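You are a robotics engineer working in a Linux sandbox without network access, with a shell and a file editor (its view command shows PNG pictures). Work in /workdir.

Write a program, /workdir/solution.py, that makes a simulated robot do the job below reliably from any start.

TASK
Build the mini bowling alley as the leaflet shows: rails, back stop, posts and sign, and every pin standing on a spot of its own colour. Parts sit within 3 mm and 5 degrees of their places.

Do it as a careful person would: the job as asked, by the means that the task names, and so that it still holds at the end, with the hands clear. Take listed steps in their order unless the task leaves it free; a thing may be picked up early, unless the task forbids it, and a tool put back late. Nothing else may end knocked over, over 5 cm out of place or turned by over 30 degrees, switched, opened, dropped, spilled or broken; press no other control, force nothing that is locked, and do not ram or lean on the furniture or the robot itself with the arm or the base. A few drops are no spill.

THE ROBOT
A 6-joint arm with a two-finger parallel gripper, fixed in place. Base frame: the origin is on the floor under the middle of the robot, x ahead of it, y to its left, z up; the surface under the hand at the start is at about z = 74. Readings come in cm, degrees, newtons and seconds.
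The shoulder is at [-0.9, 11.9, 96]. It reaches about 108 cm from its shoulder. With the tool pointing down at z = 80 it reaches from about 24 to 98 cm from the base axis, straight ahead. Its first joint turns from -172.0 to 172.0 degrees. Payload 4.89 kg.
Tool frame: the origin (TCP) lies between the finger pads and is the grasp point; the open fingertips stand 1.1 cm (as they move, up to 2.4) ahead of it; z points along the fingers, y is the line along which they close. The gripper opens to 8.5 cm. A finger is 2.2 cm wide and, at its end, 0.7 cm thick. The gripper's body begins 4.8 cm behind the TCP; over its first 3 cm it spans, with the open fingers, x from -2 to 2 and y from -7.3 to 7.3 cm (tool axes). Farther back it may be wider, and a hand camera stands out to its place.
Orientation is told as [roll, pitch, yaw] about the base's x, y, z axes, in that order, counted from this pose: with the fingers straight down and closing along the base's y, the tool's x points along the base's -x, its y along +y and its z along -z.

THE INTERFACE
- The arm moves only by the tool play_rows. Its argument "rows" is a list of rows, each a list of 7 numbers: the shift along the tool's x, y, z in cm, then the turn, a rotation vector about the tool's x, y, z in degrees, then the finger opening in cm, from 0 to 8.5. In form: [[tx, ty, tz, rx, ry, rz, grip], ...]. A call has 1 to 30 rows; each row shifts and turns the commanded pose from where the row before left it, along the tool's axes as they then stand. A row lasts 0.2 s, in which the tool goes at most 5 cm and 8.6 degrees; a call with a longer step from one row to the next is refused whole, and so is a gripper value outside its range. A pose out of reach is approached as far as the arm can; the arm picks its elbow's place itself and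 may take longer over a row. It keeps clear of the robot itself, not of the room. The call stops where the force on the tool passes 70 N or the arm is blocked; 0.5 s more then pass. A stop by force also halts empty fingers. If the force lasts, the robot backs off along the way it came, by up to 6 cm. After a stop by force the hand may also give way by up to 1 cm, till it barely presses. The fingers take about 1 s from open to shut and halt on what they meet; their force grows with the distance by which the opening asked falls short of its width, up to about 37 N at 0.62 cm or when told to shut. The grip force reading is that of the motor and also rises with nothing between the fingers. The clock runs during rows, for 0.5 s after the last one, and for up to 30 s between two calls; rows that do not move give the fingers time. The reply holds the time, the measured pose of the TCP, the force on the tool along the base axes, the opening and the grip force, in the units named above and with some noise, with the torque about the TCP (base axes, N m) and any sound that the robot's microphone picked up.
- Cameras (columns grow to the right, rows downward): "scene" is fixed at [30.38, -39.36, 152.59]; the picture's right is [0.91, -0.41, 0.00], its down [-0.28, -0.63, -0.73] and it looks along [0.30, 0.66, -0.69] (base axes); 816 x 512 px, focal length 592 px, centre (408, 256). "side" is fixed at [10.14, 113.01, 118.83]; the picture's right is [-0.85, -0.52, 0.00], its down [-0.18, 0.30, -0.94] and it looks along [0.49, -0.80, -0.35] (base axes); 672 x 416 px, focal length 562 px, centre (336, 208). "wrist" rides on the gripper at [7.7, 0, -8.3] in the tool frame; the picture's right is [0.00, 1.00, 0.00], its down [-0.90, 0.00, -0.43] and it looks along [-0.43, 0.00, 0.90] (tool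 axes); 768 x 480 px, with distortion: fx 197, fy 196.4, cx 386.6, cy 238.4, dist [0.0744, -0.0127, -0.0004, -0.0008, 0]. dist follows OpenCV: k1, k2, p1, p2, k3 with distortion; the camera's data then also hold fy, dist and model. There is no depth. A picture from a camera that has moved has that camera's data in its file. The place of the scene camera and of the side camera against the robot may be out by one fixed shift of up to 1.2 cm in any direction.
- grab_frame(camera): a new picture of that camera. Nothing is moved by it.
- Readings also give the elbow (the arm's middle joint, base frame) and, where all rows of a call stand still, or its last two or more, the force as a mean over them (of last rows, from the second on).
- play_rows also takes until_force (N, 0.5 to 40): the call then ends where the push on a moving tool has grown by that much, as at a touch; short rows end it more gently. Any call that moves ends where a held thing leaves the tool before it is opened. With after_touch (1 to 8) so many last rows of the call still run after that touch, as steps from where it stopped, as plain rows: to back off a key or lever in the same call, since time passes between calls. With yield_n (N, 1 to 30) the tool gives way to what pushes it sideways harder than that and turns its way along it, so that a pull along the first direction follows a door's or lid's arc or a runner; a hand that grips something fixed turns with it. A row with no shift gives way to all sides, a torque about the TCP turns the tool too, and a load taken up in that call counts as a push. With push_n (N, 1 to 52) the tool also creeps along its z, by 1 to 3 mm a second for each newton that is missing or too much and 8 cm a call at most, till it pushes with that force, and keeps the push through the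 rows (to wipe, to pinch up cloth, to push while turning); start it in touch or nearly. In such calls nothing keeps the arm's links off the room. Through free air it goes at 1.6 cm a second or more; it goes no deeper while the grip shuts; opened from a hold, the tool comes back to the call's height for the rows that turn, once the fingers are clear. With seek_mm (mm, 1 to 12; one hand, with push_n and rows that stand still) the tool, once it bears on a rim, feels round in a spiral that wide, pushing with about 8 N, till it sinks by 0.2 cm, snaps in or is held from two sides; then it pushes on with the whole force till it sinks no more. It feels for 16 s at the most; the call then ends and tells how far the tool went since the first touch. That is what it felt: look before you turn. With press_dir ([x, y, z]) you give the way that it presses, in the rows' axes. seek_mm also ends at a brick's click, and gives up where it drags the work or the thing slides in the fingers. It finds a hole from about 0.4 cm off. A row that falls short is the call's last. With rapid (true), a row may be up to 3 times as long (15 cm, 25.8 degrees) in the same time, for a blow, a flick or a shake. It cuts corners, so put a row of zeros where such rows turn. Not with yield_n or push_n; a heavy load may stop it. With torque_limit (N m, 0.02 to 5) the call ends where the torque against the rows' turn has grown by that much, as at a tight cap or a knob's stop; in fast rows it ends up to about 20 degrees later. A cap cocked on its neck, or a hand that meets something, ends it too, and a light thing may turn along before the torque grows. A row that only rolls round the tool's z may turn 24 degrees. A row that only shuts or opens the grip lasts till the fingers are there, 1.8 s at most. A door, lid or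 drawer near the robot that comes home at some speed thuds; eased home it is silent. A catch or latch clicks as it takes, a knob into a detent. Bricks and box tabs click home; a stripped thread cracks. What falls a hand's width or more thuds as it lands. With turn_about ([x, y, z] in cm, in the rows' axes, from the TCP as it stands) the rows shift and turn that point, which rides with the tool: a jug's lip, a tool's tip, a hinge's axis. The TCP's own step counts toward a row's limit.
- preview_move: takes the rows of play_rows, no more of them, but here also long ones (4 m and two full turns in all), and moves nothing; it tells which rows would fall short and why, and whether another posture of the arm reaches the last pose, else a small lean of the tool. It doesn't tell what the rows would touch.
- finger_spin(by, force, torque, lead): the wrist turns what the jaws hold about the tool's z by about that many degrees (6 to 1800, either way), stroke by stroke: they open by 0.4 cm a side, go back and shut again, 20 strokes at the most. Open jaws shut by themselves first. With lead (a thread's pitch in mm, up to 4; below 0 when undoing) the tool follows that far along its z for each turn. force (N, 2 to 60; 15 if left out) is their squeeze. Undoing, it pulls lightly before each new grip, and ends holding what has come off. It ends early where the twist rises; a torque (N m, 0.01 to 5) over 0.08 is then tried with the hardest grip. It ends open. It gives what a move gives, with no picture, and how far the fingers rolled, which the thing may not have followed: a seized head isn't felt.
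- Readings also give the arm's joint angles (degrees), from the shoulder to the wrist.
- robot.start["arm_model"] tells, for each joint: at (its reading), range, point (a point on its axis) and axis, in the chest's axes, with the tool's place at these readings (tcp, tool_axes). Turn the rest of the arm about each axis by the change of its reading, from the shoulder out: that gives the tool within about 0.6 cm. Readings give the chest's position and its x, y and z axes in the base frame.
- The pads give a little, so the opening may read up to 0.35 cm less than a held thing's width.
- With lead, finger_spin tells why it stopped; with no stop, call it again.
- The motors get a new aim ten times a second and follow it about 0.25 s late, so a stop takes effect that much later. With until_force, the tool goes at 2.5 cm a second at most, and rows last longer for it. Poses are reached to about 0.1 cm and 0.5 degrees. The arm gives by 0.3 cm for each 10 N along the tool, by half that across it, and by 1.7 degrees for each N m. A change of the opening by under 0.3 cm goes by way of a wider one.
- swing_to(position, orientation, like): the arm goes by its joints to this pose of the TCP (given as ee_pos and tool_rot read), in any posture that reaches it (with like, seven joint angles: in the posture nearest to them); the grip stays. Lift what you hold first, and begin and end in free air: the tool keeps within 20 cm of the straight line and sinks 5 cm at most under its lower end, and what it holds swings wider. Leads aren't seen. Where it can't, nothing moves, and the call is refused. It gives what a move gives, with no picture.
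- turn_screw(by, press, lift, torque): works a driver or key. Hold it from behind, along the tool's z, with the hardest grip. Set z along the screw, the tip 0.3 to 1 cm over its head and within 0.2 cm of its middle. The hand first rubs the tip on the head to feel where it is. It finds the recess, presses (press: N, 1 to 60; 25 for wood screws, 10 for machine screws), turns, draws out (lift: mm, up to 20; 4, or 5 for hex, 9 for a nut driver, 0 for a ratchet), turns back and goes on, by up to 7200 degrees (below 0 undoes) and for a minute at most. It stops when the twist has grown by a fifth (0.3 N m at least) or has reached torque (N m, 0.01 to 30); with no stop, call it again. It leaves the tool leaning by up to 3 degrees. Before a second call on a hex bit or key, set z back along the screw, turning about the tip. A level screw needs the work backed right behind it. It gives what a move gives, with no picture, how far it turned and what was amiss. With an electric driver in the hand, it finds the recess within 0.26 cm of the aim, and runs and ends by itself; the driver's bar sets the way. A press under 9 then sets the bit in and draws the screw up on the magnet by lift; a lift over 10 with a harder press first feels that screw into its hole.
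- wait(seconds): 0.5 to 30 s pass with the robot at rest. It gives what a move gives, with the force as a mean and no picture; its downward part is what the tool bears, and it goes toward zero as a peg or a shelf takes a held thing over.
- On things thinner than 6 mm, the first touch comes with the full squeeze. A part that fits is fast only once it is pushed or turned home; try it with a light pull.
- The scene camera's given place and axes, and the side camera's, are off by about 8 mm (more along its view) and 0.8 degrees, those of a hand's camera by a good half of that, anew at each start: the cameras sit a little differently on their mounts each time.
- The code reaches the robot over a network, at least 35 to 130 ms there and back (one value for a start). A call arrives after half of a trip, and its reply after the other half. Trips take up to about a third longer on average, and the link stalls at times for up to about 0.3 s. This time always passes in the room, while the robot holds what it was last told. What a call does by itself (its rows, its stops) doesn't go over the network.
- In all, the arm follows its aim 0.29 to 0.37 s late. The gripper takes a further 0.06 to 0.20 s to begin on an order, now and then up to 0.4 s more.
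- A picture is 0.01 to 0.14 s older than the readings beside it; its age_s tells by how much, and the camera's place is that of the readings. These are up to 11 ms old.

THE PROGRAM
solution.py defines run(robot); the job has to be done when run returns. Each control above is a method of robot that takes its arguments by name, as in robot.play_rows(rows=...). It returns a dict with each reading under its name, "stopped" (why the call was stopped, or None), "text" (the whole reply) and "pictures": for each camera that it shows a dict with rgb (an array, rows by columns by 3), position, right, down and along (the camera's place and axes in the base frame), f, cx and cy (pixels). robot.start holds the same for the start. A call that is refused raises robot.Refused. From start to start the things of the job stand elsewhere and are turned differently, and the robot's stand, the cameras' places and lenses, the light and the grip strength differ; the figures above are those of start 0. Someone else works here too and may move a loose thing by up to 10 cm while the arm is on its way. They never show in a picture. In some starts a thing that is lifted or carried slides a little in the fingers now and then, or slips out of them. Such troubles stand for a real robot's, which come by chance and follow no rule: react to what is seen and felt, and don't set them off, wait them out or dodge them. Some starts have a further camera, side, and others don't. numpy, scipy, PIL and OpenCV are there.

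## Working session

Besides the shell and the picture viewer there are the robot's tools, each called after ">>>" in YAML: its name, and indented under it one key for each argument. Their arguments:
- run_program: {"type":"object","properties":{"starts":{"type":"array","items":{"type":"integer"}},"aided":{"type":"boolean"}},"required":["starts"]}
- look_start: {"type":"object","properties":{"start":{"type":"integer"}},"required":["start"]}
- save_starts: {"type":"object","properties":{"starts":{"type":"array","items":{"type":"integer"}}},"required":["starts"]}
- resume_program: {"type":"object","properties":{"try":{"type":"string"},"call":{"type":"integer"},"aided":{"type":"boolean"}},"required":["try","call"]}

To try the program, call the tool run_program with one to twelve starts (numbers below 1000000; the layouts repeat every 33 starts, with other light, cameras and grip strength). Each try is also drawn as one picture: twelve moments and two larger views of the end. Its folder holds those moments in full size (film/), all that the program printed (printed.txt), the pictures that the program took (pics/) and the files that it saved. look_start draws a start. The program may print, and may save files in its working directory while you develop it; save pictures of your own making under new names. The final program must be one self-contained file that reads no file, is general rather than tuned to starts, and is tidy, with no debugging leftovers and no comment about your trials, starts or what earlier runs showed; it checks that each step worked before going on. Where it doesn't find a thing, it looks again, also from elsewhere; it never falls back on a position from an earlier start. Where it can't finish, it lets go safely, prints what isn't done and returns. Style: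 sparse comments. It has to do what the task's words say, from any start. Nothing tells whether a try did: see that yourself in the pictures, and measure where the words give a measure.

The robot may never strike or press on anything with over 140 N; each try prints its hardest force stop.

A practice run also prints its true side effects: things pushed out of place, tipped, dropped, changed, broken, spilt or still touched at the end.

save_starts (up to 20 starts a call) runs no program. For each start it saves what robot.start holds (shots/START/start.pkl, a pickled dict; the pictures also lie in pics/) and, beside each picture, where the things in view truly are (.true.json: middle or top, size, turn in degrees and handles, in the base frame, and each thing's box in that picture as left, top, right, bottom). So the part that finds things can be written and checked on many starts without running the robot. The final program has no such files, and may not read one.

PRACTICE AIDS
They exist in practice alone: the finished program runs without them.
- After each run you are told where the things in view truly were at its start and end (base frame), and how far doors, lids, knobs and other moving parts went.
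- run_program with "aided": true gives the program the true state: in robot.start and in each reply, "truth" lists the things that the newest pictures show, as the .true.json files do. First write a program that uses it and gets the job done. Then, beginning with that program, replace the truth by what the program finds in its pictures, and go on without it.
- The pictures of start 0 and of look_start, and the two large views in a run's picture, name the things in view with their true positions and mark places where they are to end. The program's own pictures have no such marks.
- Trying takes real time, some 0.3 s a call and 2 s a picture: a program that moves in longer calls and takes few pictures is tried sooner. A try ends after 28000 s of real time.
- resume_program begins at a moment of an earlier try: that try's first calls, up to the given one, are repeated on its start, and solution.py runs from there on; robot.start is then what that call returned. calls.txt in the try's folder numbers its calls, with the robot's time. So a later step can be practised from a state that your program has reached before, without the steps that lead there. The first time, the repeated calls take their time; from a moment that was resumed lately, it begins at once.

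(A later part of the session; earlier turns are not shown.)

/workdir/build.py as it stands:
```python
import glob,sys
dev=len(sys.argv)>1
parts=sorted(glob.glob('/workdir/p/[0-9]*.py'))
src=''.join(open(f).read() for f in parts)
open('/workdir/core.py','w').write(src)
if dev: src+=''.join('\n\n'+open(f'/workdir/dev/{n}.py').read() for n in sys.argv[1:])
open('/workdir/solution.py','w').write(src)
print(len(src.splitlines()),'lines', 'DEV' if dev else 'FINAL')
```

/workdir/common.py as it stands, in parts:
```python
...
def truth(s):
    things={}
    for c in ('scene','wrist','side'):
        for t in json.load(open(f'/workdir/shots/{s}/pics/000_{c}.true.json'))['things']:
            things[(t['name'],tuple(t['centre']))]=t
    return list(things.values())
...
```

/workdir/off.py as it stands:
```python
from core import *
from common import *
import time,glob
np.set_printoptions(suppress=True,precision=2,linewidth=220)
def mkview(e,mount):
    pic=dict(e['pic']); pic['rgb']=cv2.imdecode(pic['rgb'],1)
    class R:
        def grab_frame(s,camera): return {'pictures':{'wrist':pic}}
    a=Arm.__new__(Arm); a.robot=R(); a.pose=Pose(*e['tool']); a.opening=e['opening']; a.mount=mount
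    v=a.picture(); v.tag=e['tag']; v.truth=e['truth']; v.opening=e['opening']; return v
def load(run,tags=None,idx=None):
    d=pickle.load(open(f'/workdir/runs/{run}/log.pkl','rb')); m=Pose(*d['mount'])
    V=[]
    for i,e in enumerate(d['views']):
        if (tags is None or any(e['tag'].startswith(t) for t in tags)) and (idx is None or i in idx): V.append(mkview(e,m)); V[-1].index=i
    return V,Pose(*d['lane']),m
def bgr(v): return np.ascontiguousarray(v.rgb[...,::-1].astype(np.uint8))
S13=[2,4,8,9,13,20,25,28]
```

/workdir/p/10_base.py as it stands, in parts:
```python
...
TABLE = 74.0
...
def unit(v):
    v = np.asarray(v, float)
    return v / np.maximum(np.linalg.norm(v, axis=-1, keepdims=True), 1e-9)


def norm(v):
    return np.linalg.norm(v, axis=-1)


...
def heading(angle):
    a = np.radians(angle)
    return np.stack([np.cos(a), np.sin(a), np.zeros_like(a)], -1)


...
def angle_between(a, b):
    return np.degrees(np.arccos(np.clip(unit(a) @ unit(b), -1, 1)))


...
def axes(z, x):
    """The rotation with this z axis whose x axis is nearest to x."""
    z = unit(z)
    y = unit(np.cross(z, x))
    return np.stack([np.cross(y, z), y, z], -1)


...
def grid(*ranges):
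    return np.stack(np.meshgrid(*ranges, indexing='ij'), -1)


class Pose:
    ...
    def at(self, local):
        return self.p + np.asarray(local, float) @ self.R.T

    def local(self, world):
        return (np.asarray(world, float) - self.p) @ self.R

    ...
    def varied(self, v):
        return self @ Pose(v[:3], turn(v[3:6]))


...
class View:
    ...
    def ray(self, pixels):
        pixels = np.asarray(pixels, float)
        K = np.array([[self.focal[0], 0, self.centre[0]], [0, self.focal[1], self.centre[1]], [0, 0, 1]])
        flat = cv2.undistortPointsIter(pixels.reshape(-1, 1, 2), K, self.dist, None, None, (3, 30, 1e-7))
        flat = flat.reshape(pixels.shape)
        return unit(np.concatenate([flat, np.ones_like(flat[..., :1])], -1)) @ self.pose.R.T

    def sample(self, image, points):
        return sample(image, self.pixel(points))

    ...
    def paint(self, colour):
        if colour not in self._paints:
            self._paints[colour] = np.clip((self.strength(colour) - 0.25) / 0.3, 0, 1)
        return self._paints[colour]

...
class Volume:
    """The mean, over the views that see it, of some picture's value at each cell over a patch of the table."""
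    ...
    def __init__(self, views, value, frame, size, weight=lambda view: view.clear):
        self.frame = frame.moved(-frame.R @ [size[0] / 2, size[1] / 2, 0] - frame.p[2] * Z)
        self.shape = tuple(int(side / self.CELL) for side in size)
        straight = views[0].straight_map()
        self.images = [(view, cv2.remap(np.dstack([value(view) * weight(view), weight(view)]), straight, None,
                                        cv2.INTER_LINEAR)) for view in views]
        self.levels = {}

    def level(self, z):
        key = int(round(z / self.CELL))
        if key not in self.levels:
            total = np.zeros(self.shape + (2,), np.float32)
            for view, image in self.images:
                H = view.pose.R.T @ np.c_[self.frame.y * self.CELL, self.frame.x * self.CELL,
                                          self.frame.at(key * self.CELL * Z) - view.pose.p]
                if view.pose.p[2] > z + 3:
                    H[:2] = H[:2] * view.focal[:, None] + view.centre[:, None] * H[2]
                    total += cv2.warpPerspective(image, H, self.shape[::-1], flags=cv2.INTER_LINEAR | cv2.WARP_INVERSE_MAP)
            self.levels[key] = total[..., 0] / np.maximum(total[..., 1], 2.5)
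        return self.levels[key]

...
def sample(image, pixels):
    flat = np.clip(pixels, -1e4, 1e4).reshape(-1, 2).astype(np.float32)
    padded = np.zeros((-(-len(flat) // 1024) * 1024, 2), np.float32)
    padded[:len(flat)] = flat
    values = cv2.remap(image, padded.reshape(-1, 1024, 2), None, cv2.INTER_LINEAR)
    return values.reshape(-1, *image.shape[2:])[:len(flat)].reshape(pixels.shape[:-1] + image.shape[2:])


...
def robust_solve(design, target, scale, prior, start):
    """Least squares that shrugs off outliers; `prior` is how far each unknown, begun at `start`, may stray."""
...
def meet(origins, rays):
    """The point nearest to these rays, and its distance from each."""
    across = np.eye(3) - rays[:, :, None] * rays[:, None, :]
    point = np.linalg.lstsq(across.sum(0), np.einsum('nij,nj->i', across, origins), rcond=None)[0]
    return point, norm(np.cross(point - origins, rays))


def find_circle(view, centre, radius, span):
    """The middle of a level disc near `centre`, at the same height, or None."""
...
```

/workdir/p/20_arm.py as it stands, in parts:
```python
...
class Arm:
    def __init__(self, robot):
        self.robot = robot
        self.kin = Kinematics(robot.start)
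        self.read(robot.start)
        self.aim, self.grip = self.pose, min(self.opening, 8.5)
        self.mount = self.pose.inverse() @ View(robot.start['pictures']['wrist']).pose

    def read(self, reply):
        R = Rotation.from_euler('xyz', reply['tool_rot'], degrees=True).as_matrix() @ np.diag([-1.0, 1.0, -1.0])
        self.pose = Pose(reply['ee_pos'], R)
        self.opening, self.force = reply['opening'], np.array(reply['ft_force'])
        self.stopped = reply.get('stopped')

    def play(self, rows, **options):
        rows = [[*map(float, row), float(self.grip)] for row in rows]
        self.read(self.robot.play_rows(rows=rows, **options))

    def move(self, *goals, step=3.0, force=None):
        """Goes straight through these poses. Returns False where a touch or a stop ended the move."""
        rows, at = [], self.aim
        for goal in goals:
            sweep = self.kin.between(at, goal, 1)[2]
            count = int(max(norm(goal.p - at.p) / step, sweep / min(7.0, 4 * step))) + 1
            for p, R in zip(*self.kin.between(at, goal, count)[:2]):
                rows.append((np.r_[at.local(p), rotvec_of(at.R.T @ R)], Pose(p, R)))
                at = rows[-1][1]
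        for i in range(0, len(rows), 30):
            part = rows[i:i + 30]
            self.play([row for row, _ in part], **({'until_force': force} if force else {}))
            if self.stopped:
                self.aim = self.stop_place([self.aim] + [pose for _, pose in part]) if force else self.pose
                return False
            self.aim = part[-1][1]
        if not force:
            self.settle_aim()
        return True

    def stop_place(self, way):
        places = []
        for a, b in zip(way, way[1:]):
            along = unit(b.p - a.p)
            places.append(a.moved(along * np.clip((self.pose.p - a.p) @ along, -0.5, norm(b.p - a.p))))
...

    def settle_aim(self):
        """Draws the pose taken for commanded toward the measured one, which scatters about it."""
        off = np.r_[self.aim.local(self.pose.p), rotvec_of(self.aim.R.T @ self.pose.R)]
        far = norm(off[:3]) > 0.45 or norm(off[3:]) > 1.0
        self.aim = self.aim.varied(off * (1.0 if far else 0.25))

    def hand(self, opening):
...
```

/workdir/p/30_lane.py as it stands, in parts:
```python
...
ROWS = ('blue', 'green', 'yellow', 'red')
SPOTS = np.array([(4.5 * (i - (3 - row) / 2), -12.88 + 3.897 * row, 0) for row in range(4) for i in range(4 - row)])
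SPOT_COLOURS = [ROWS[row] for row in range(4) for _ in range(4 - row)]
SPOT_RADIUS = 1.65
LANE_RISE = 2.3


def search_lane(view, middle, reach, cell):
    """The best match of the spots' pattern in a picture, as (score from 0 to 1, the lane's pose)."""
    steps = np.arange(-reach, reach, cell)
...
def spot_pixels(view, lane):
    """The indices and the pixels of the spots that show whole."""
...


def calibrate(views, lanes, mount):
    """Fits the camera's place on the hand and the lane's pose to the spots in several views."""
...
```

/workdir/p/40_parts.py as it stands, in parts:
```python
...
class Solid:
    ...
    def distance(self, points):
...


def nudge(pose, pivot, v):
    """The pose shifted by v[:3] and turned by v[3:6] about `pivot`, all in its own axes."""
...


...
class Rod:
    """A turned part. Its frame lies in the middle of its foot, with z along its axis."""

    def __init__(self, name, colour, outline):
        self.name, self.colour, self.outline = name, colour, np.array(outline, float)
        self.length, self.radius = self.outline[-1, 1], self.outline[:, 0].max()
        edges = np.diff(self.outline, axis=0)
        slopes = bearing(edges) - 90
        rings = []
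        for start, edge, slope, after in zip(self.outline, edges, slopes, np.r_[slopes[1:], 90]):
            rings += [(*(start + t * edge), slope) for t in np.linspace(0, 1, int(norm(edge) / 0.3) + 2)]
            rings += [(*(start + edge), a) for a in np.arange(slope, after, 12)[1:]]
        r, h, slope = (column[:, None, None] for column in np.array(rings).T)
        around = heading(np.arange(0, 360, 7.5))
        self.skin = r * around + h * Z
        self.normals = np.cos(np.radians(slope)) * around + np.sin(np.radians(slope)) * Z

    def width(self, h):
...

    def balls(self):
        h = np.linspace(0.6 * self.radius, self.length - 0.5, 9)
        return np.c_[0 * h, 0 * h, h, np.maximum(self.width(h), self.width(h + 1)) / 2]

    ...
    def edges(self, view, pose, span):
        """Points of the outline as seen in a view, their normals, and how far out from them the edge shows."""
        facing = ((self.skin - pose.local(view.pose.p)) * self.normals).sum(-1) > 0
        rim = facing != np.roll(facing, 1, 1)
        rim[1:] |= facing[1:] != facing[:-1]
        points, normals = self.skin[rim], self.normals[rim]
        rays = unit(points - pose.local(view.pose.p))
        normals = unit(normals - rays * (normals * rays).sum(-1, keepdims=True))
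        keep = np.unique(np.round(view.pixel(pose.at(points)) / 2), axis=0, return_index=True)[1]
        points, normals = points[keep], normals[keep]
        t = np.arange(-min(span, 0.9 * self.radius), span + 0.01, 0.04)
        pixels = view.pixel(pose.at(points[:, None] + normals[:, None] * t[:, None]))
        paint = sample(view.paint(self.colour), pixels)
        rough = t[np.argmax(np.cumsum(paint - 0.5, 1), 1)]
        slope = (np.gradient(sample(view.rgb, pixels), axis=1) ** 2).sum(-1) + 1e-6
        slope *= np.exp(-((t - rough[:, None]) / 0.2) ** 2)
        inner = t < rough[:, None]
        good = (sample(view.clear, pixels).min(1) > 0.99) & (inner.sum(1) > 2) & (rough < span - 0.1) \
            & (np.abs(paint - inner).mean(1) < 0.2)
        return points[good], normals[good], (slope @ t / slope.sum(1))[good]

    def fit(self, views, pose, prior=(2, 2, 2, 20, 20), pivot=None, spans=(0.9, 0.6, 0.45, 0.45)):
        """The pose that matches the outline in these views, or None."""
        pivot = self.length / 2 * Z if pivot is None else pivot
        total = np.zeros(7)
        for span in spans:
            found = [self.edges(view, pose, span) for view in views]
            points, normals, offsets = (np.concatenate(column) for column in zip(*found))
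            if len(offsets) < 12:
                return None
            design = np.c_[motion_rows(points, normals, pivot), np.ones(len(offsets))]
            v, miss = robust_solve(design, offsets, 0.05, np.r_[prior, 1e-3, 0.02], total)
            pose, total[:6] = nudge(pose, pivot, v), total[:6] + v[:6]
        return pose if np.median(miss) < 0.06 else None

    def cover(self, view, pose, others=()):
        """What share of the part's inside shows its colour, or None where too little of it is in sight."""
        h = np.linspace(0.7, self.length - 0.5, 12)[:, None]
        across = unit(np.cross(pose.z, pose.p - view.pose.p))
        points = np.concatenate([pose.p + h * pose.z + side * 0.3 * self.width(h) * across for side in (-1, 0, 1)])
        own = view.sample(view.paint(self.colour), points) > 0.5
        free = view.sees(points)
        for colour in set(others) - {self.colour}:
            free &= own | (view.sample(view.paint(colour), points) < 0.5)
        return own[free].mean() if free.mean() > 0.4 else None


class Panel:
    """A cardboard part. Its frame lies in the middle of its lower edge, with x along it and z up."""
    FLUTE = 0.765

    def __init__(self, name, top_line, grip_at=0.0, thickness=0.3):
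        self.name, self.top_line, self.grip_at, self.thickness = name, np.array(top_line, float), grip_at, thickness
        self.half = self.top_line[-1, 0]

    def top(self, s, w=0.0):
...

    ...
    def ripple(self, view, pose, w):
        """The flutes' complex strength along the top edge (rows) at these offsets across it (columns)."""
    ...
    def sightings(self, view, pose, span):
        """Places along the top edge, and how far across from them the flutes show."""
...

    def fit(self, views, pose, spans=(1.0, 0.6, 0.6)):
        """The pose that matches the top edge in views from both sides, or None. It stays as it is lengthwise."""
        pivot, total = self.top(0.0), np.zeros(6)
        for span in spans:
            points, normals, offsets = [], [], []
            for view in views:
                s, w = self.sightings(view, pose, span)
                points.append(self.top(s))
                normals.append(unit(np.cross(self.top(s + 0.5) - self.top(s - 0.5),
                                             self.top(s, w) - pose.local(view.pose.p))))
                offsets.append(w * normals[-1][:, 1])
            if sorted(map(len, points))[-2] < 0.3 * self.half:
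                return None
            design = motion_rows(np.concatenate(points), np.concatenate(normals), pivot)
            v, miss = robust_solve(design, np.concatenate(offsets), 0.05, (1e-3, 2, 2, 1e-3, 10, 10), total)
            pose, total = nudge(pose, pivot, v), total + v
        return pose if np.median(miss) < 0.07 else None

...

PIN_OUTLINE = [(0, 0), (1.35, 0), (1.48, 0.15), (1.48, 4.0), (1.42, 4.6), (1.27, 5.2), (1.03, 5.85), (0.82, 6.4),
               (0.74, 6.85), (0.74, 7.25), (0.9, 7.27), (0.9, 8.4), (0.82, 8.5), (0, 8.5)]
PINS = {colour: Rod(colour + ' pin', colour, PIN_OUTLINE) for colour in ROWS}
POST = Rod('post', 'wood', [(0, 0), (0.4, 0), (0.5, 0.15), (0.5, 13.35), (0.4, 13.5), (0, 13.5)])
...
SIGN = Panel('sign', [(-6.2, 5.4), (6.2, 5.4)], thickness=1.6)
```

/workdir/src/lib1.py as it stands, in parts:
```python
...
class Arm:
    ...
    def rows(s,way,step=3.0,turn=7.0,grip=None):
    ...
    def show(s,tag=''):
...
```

View /workdir/v/a.png

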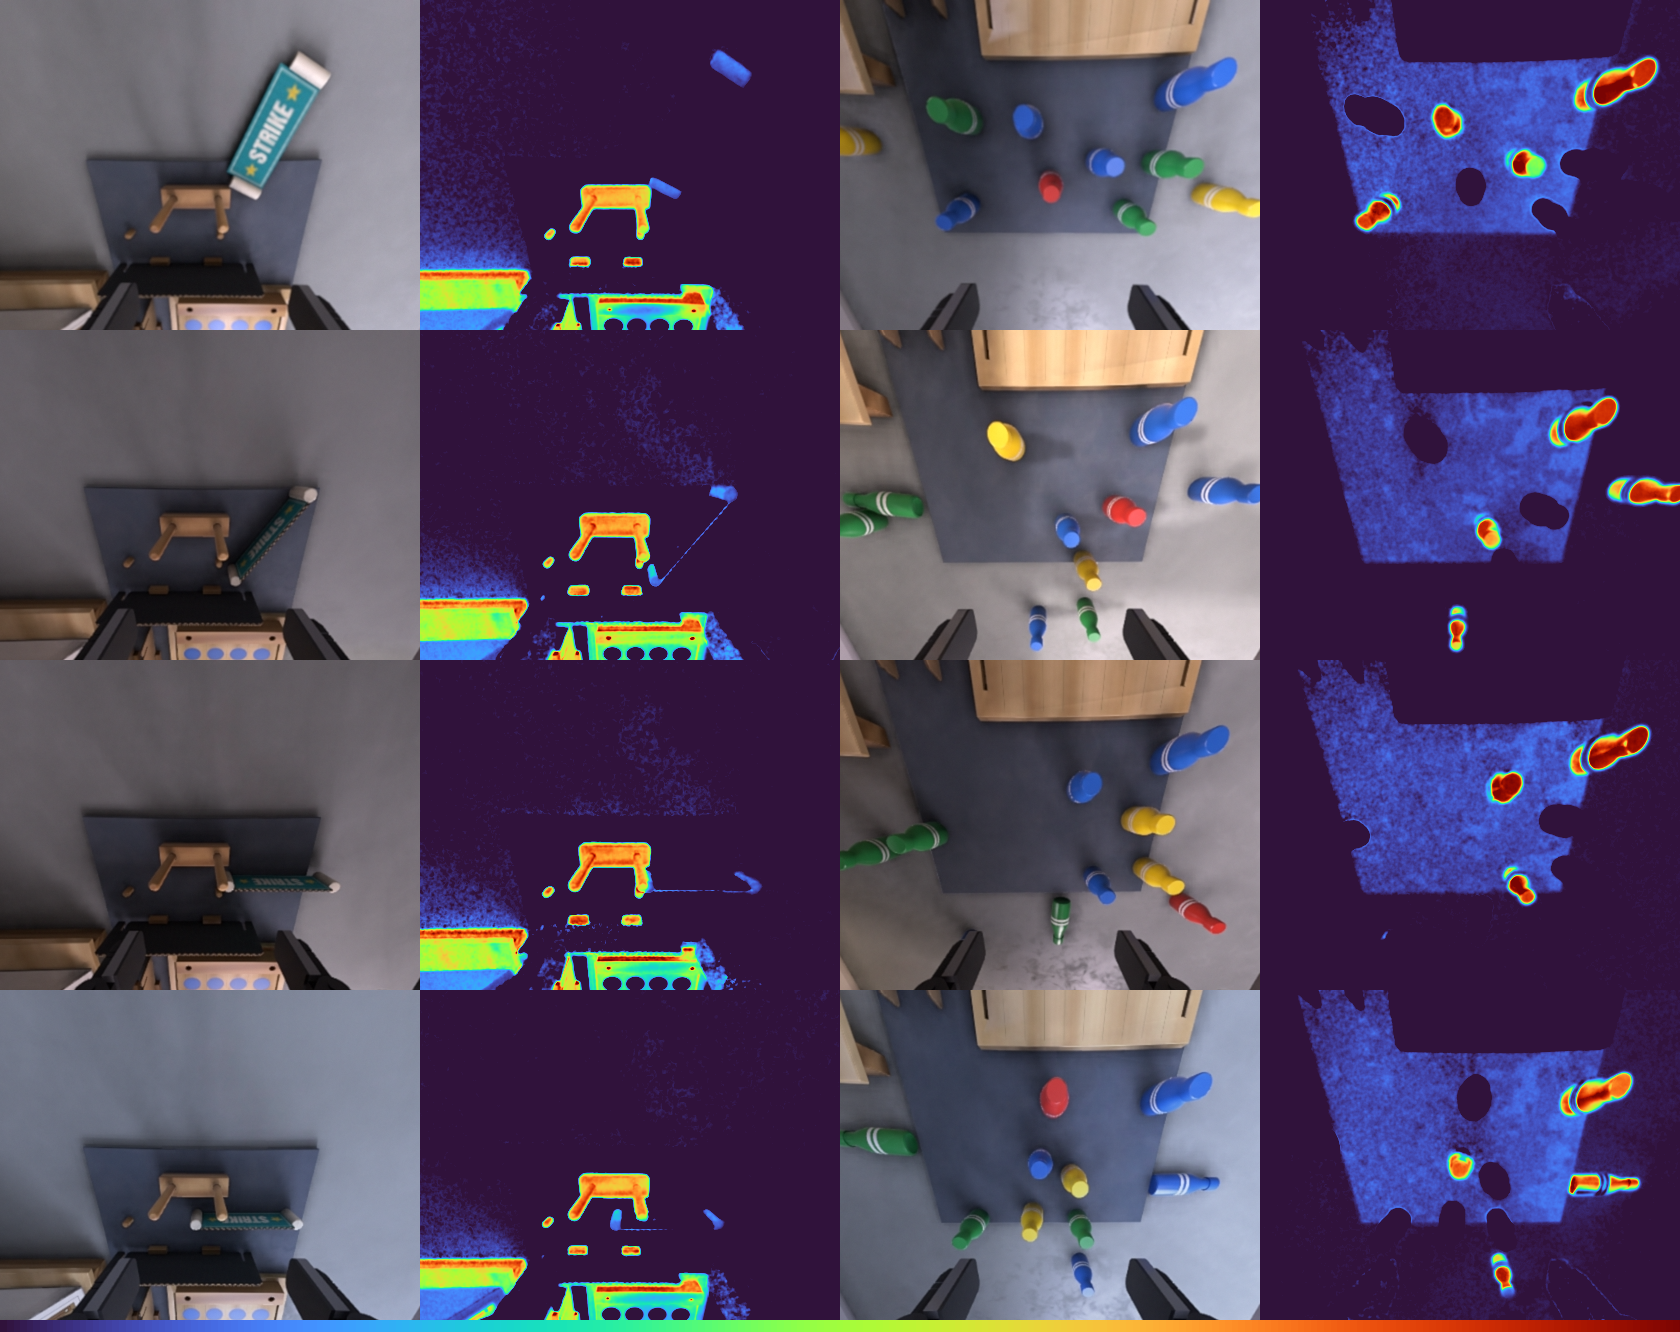

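```bash
cd /workdir && python - <<'EOF'
s=open('p/40_parts.py').read()
s=s.replace('''    def __init__(self, name, colour, outline):
        self.name, self.colour, self.outline = name, colour, np.array(outline, float)
''','''    def __init__(self, name, colour, outline, stripes=(-1, -1)):
        self.name, self.colour, self.outline, self.stripes = name, colour, np.array(outline, float), stripes
''')
s=s.replace('''    def balls(self):
        h = np.linspace(0.6''','''    def plain(self, h):
        return (h < self.stripes[0]) | (h > self.stripes[1])

    def balls(self):
        h = np.linspace(0.6''')
s=s.replace('''        rim[1:] |= facing[1:] != facing[:-1]
''','''        rim[1:] |= facing[1:] != facing[:-1]
        rim &= self.plain(self.skin[..., 2])
''')
s=s.replace("return pose if np.median(miss) < 0.06 else None","return pose if np.median(miss) < 0.09 else None")
old=s[s.index("    def cover(self, view, pose, others=()):"):s.index("class Panel:")]
s=s.replace(old,'''    def cover(self, view, pose, open_to_view=None):
        """What share of the part's inside shows its colour, or None where too little of it is in sight."""
        h = np.linspace(0.7, self.length - 0.5, 14)
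        h = h[self.plain(h), None]
        across = unit(np.cross(pose.z, pose.p - view.pose.p))
        points = np.concatenate([pose.p + h * pose.z + side * 0.3 * self.width(h) * across for side in (-1, 0, 1)])
        free = view.sample(view.clear if open_to_view is None else open_to_view, points) > 0.7
        return np.mean(view.sample(view.paint(self.colour), points[free]) > 0.5) if free.mean() > 0.35 else None

    def search(self, volume, lying, floors, least):
        h = np.linspace(0.8, self.length - 0.7, 9)
        h = h[self.plain(h) & (lying or h > self.length - 8)]
        if lying:
            model = Pose((-self.length / 2, 0, self.radius), axes(X, Z))
            ring, angles = np.array([Y, -Y]), np.arange(0, 360, 10)
        else:
            model, ring, angles = Pose(), heading(np.arange(0, 360, 60)), [0]
        around = (h[:, None] * Z + ring[:, None] * (self.width(h)[:, None] / 2 + 0.9)).reshape(-1, 3)
        beyond = np.array([self.length + 1.0, -1.0][:1 + lying])[:, None] * Z
        points = model.at(np.r_[h[:, None] * Z, around, beyond])
        weights = np.r_[np.full(len(h), 1 / len(h)), np.full(len(around), -0.5 / len(around)), np.full(len(beyond), -0.1)]
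        return [(score, pose @ model) for score, pose in
                itertools.islice(volume.search(points, weights, angles, floors, least, apart=1.7), 12)]


''')
old=s[s.index("    def fit(self, views, pose, spans=(1.0, 0.6, 0.6)):"):s.index("PIN_OUTLINE")]
s=s.replace(old,'''    def line_up(self, view, pose, spans=(1.0, 0.5)):
        """The pose moved across and turned to match the top edge in a view from straight over it, or None."""
        for span in spans:
            s, w = self.sightings(view, pose, span)
            if len(s) < 3:
                return None
            v, miss = robust_solve(np.c_[np.ones(len(s)), np.radians(s)], w, 0.05, (2, 10), (0, 0))
            pose = pose.varied([0, v[0], 0, 0, 0, v[1]])
        return pose if np.median(miss) < 0.08 else None

    def beat(self, view, pose):
        """The flutes' strength and phase over all of the edge that shows, as one complex number."""
        w = np.arange(-0.3, 0.31, 0.075)
        across = self.ripple(view, pose, w)[1].sum(0) / 100
        energy = np.abs(across) ** 2 + 1e-9
        return across @ np.tanh((w - energy @ w / energy.sum()) / 0.06)

    def range_in(self, view, pose, pivot, rises, pitches):
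        """The pose raised and pitched about `pivot` till the flutes show at their true spacing."""
        def placed(v):
            return nudge(pose, pivot, np.array([0, 0, v[0], 0, v[1], 0]))

        options = grid(rises, pitches).reshape(-1, 2)
        for fineness in (0.5, 0.2, 0.08, 0):
            best = max(options, key=lambda v: abs(self.beat(view, placed(v))))
            options = best + fineness * grid(np.arange(-2, 3) * 0.12, np.arange(-2, 3) * 1.0).reshape(-1, 2)
        return placed(best)

    def end_shifts(self, view, pose):
        """How far along each end of the top edge that shows against a bluer ground lies from where it should."""
        t = np.arange(-1.8, 1.81, 0.04)
        shifts = []
        for end in (-1, 1):
            pixels = view.pixel(pose.at(self.top(end * (self.half + t[:, None]), np.array([-0.08, 0, 0.08]))))
            rgb = sample(view.rgb, pixels).mean(1)
            brown = (rgb[:, 0] - rgb[:, 2]) / (rgb.sum(1) + 30)
            ground, card = np.median(brown[-12:]), np.median(brown[:25])
            if sample(view.clear, pixels).min() > 0.99 and card - ground > 0.05:
                share = np.clip((brown - ground) / (card - ground), 0, 1)
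                shifts.append((end, end * t[np.argmax(np.cumsum(share - 0.4))]))
        return shifts

    def fit(self, view, pose):
        """The pose that matches the top edge in a view from straight over it, or None. It stays as it is lengthwise."""
        pose = self.line_up(view, pose)
        if pose:
            pose = self.range_in(view, pose, self.top(0.0), np.arange(-1.5, 1.5, 0.1), np.arange(-5, 5.1, 0.7))
            return self.line_up(view, pose, spans=(0.5,))


''')
s=s.replace("[(0, 0), (1.35, 0), (1.48, 0.15), (1.48, 4.0),","[(0, 0), (1.3, 0), (1.43, 0.15), (1.48, 4.0),")
s=s.replace("Rod(colour + ' pin', colour, PIN_OUTLINE)","Rod(colour + ' pin', colour, PIN_OUTLINE, stripes=(2.3, 4.3))")
open('p/40_parts.py','w').write(s)
s=open('p/10_base.py').read()
s=s.replace('''        self.levels = {}

''','''        self.levels, self.quorum = {}, min(2.5, 0.7 * len(views))

''').replace("np.maximum(total[..., 1], 2.5)","np.maximum(total[..., 1], self.quorum)")
open('p/10_base.py','w').write(s)
s=open('p/20_arm.py').read()
s=s.replace('''        self.aim, self.grip = self.pose, min(self.opening, 8.5)
''','''        self.aim, self.checks, self.grip = self.pose, 1, min(self.opening, 8.5)
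''')
s=s.replace('''                at = rows[-1][1]
''','''                at = rows[-1][1]
            rows += [] if force else [(np.zeros(6), at)]
''')
s=s.replace('''                self.aim = self.stop_place([self.aim] + [pose for _, pose in part]) if force else self.pose
''','''                self.aim = self.stop_place([self.aim] + [pose for _, pose in part]) if force else self.pose
                self.checks = min(self.checks, 3 if force else 0)
''')
s=s.replace('''        far = norm(off[:3]) > 0.45 or norm(off[3:]) > 1.0
        self.aim = self.aim.varied(off * (1.0 if far else 0.25))
''','''        self.checks = 1 if norm(off[:3]) > 0.45 or norm(off[3:]) > 1.0 else min(self.checks + 1, 6)
        self.aim = self.aim.varied(off / self.checks)

    def feel_for_gap(self, push, width):
        self.play(np.zeros((5, 6)), push_n=push, seek_mm=width)
        self.aim, self.checks = self.pose, 0
''')
open('p/20_arm.py','w').write(s)
EOF
cat > p/50_find.py <<'EOF'


# ---------------------------------------------------------------- finding things

class Thing:
    def __init__(self, kind, pose, placed=False):
        self.kind, self.pose, self.placed = kind, pose, placed

    @property
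    def middle(self):
        return self.pose.at(self.kind.balls()[:, :3].mean(0))

    @property
    def upright(self):
        return self.pose.z[2] > 0.9


def blank_out(mask, view, balls):
    centres = balls[:, :3]
    for centre, pixel, radius in zip(centres, view.pixel(centres), balls[:, 3]):
        depth = view.pose.local(centre)[2]
        if depth > 2 and np.abs(pixel).max() < 2000:
            cv2.circle(mask, tuple(map(int, np.round(pixel))), int(view.focal[0] * radius / depth + 1.5), 0, -1)


def placed_balls(kind, pose):
    balls = kind.balls()
    return np.c_[pose.at(balls[:, :3]), balls[:, 3]]


def sunk_in_board(lane, point):
    x, y, z = lane.local(point)
    return abs(x) < 11 and abs(y) < 22 and z < 0.6


def find_pins(views, lane, frame, size, known=()):
    """The pins, standing or lying, in a patch of the table, other than the known ones."""
    found = []
    floors = [TABLE, TABLE + 0.9, lane.p[2]]
    for colour, kind in PINS.items():
        taken = [thing for thing in known if thing.kind is kind]
        visible = {}
        for view in views:
            others = np.max([view.paint(other) for other in ROWS if other != colour], 0)
            visible[view] = view.clear * (1 - others)
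            for spot in lane.at(SPOTS[np.array(SPOT_COLOURS) == colour]):
                rim = spot + (SPOT_RADIUS + 0.1) * heading(np.arange(0, 360, 20))
                if view.pose.local(rim)[:, 2].min() > 2:
                    cv2.fillConvexPoly(visible[view], np.round(view.pixel(rim)).astype(np.int32), 0)
            for thing in taken:
                blank_out(visible[view], view, placed_balls(kind, thing.pose))
        volume = Volume(views, lambda view: view.paint(colour), frame, size, visible.get)
        guesses = kind.search(volume, False, floors, 0.4) + kind.search(volume, True, floors, 0.45)
        for _, pose in sorted(guesses, key=lambda guess: -guess[0]):
            if len(taken) == SPOT_COLOURS.count(colour):
                break
            seeing = [view for view in views if kind.cover(view, pose, visible[view]) is not None]
            pose = kind.fit(seeing, pose) if len(seeing) > 1 else None
            if pose is None or not plausible(Thing(kind, pose), lane, found + list(known)):
                continue
            covers = [cover for cover in (kind.cover(view, pose, visible[view]) for view in seeing) if cover is not None]
            if len(covers) > 1 and np.percentile(covers, 25) > 0.62:
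                found.append(Thing(kind, pose))
                taken.append(found[-1])
                for view in views:
                    blank_out(visible[view], view, placed_balls(kind, pose))
    return found


def plausible(thing, lane, others):
    ends = thing.pose.at(np.outer([0.15, 0.5, 0.85], thing.kind.length * Z))
    rest = thing.pose.p[2] if thing.upright else ends[:, 2].min() - thing.kind.radius
    solids = [solid for other in others if isinstance(other.kind, Rod) for solid in other.kind.solids(other.pose)]
    return TABLE - 0.7 < rest < TABLE + 6 and not sunk_in_board(lane, ends[1]) \
        and all(solid.distance(ends).min() > 0.2 for solid in solids)


def find_posts(views, lane, frame, size, count, known=()):
    volume = Volume(views, lambda view: view.paint('wood'), frame, size)
    found = []
    for _, pose in POST.search(volume, False, [TABLE + 0.9, lane.p[2]], 0.55):
        if len(found) < count and all(norm(thing.pose.p - pose.p) > 3 for thing in found + list(known)):
            found.append(Thing(POST, pose))
    return found


def find_sign(views, frame, size):
    volume = Volume(views, lambda view: view.paint('teal'), frame, size)
    face = grid(np.linspace(-5.5, 5.5, 6), [0], [0.5, 1.2, 4.0, 4.7]).reshape(-1, 3)
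    points = np.r_[face, face[::2] + 2 * Y, face[1::2] - 2 * Y]
    weights = np.r_[np.full(24, 1 / 24), np.full(24, -0.3 / 24)]
    for _, pose in volume.search(points, weights, np.arange(0, 180, 4), [TABLE, TABLE + 0.9], 0.1):
        return [Thing(SIGN, pose)]
    return []


def sign_by_caps(view, pose):
    """The sign's pose set by its sleeves' caps, or None."""
    for slack in (0.0, -0.6, 0.6):
        caps = [find_circle(view, pose.at([x + slack, 0, SIGN_HEIGHT]), CAP_RADIUS, 0.5) for x in (-HOLE_X, HOLE_X)]
        if caps[0] is not None and caps[1] is not None and abs(norm(caps[1] - caps[0]) - 2 * HOLE_X) < 0.3:
            along = unit(caps[1] - caps[0])
            R = axes(Z - along * along[2], along)
            return Pose((caps[0] + caps[1]) / 2 - SIGN_HEIGHT * R[:, 2], R)


def surface_points(views):
    """Points in space from the features that neighbouring views share."""
    sift, features, points = cv2.SIFT_create(500), [], []
    for view in views:
        grey = cv2.cvtColor(view.rgb, cv2.COLOR_RGB2GRAY).astype(np.uint8)
        keys, looks = sift.detectAndCompute(grey, (view.clear * 255).astype(np.uint8))
        if len(keys) > 5:
            features.append((view.pose.p, view.ray([key.pt for key in keys]), looks))
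    for (a, rays_a, looks_a), (b, rays_b, looks_b) in itertools.combinations(features, 2):
        for best, second in cv2.BFMatcher().knnMatch(looks_a, looks_b, k=2) if norm(a - b) < 24 else []:
            rays = np.array([rays_a[best.queryIdx], rays_b[best.trainIdx]])
            if best.distance < 0.8 * second.distance and angle_between(*rays) > 8:
                point, miss = meet(np.array([a, b]), rays)
                if miss[0] < 0.08 and (point - a) @ rays[0] > 5:
                    points.append(point)
    return np.reshape(points, (-1, 3))


def find_leaflet(views):
    """The leaflet's frame (x along its foot, y into it, z up its face) and its half width, or None."""
    points = surface_points(views)
    points = points[(points[:, 2] > TABLE + 8) & (points[:, 2] < TABLE + 30)]
    if len(points) < 30:
        return None
    trios = points[np.random.default_rng(0).integers(len(points), size=(400, 3))]
    normals = unit(np.cross(trios[:, 1] - trios[:, 0], trios[:, 2] - trios[:, 0]))
    near = np.abs(((points - trios[:, :1]) * normals[:, None]).sum(-1)) < 0.4
    face = points[near[np.argmax(near.sum(1) * (np.abs(normals[:, 2]) < 0.8) * (norm(normals) > 0.5))]]
    if len(face) < 30:
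        return None
    normal = np.linalg.svd(face - face.mean(0), full_matrices=False)[2][2]
    normal *= np.sign(normal @ (face.mean(0) - views[0].pose.p))
    along = unit(np.cross(normal, Z))
    frame = Pose(face.mean(0), axes(np.cross(along, normal), along))
    low, high = np.percentile(frame.local(face)[:, 0], [1, 99])
    return frame @ Pose([(low + high) / 2, 0, (TABLE - frame.p[2]) / frame.z[2]]), (high - low) / 2 + 4
EOF
python - <<'EOF'
s=open('/workdir/p/30_lane.py').read()
s=s.replace('''LANE_RISE = 2.3
''','''LANE_RISE = 2.3
GROOVE_X, GROOVE_MIDDLE, GROOVE_DEPTH = 9.8, 0.8, 0.9
HOLE_X, HOLE_Y, HOLE_DEPTH = 7.0, -20.0, 3.0
SIGN_HEIGHT, CAP_RADIUS = 5.45, 0.75
''')
s+='''

def track_lane(views, lane):
    """The lane's pose after a small shift on the table, or None where too few spots show."""
    for _ in range(2):
        seen = [(view, *spot_pixels(view, lane)) for view in views]
        if len({i for _, which, _ in seen for i in which}) < 5:
            return None

        def misses(v):
            spots = lane.varied([v[0], v[1], 0, 0, 0, v[2]]).at(SPOTS)
            return np.concatenate([(view.pixel(spots[which]) - pixels).ravel() for view, which, pixels in seen])

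        v = least_squares(misses, np.zeros(3), loss='soft_l1', f_scale=0.3).x
        lane = lane.varied([v[0], v[1], 0, 0, 0, v[2]])
    return lane
'''
open('/workdir/p/30_lane.py','w').write(s)
EOF
python build.py; cat > t10.py <<'EOF'
from off import *
for s in S13:
    V,lane,m=load(f'013_start{s}'); m,lane=calibrate(V,[lane]*len(V),m); V=V[7:]
    T=truth(s); t=time.time(); F=find_pins(V,lane,lane,(84,124)); t1=time.time()-t
    def err(th):
        c=th.pose.at(th.kind.length/2*Z); e=min([t for t in T if th.kind.name.split()[0] in t['name']],key=lambda t:norm(c-t['centre']))
        return '%s%s %.2f/%.0f'%(th.kind.name[0],'' if th.upright else 'L',norm((c-e['centre'])[:2]),angle_between(th.pose.z,Z)-e['tilt'])
    P=find_posts(V,lane,lane,(84,124),2); S=find_sign(V,lane,(84,124)); L=find_leaflet(V)
    e=[t for t in T if 'sign' in t['name']][0]
    print(s,len(F),' '.join(map(err,F+P)),'%.1fs'%t1,'sign',(S[0].pose.p-e['centre'])[:2],'leaf',lane.local(L[0].p),L[0].y@lane.R,round(L[1],1))
EOF
python t10.py
```

```text
886 lines FINAL
2 9 b 0.03/0 b 0.03/0 b 0.04/0 b 0.03/0 g 0.02/0 g 0.04/0 y 0.03/0 y 0.02/1 r 0.04/0 p 0.22/0 p 0.23/0 13.0s sign [ 1.41 -1.5 ] leaf [18.2  -0.16 -2.35] [ 0.87  0.   -0.5 ] 23.6
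4 8 b 0.07/1 b 0.04/1 b 0.08/0 b 0.09/0 g 0.06/1 y 0.06/0 y 0.01/0 r 0.08/0 p 0.22/0 p 0.26/0 11.4s sign [-0.12  0.3 ] leaf [18.29  0.36 -2.36] [ 0.87 -0.   -0.49] 23.4
8 4 b 0.09/1 b 0.04/0 g 0.02/0 r 0.04/0 p 0.20/0 p 0.20/0 12.9s sign [0.51 0.18] leaf [18.61  2.   -2.31] [ 0.87  0.02 -0.49] 23.5
9 9 b 0.06/0 b 0.05/0 b 0.07/0 g 0.04/0 g 0.03/0 g 0.07/1 y 0.04/0 yL 0.63/-0 r 0.05/0 p 0.22/0 p 0.24/0 9.2s sign [ 0.21 -0.29] leaf [18.6   2.64 -2.32] [ 0.87 -0.01 -0.5 ] 23.3
13 0 p 0.53/0 p 0.49/0 12.9s sign [-0.13 -0.03] leaf [18.31  0.24 -2.25] [ 0.87  0.   -0.5 ] 23.5
20 9 b 0.05/1 b 0.01/0 b 0.04/0 b 0.04/1 gL 0.62/-0 g 0.05/0 y 0.03/0 y 0.03/1 r 0.02/0 p 0.21/0 p 0.22/0 8.9s sign [-0.19 -0.12] leaf [18.21  0.18 -2.35] [ 0.87 -0.   -0.5 ] 23.5
25 8 bL 0.12/2 b 0.06/0 b 0.04/0 gL 0.01/0 g 0.01/1 y 0.06/1 y 0.06/1 r 0.05/0 p 0.20/0 p 0.24/0 14.2s sign [-0.02 -0.  ] leaf [18.35 -2.29 -2.3 ] [ 0.86  0.02 -0.5 ] 23.3
28 6 b 0.08/0 b 0.09/0 g 0.06/0 y 0.07/0 y 0.02/0 r 0.04/0 p 0.21/0 p 0.21/0 12.4s sign [0.1  0.17] leaf [18.18  0.42 -2.26] [ 0.87 -0.   -0.5 ] 23.4
```

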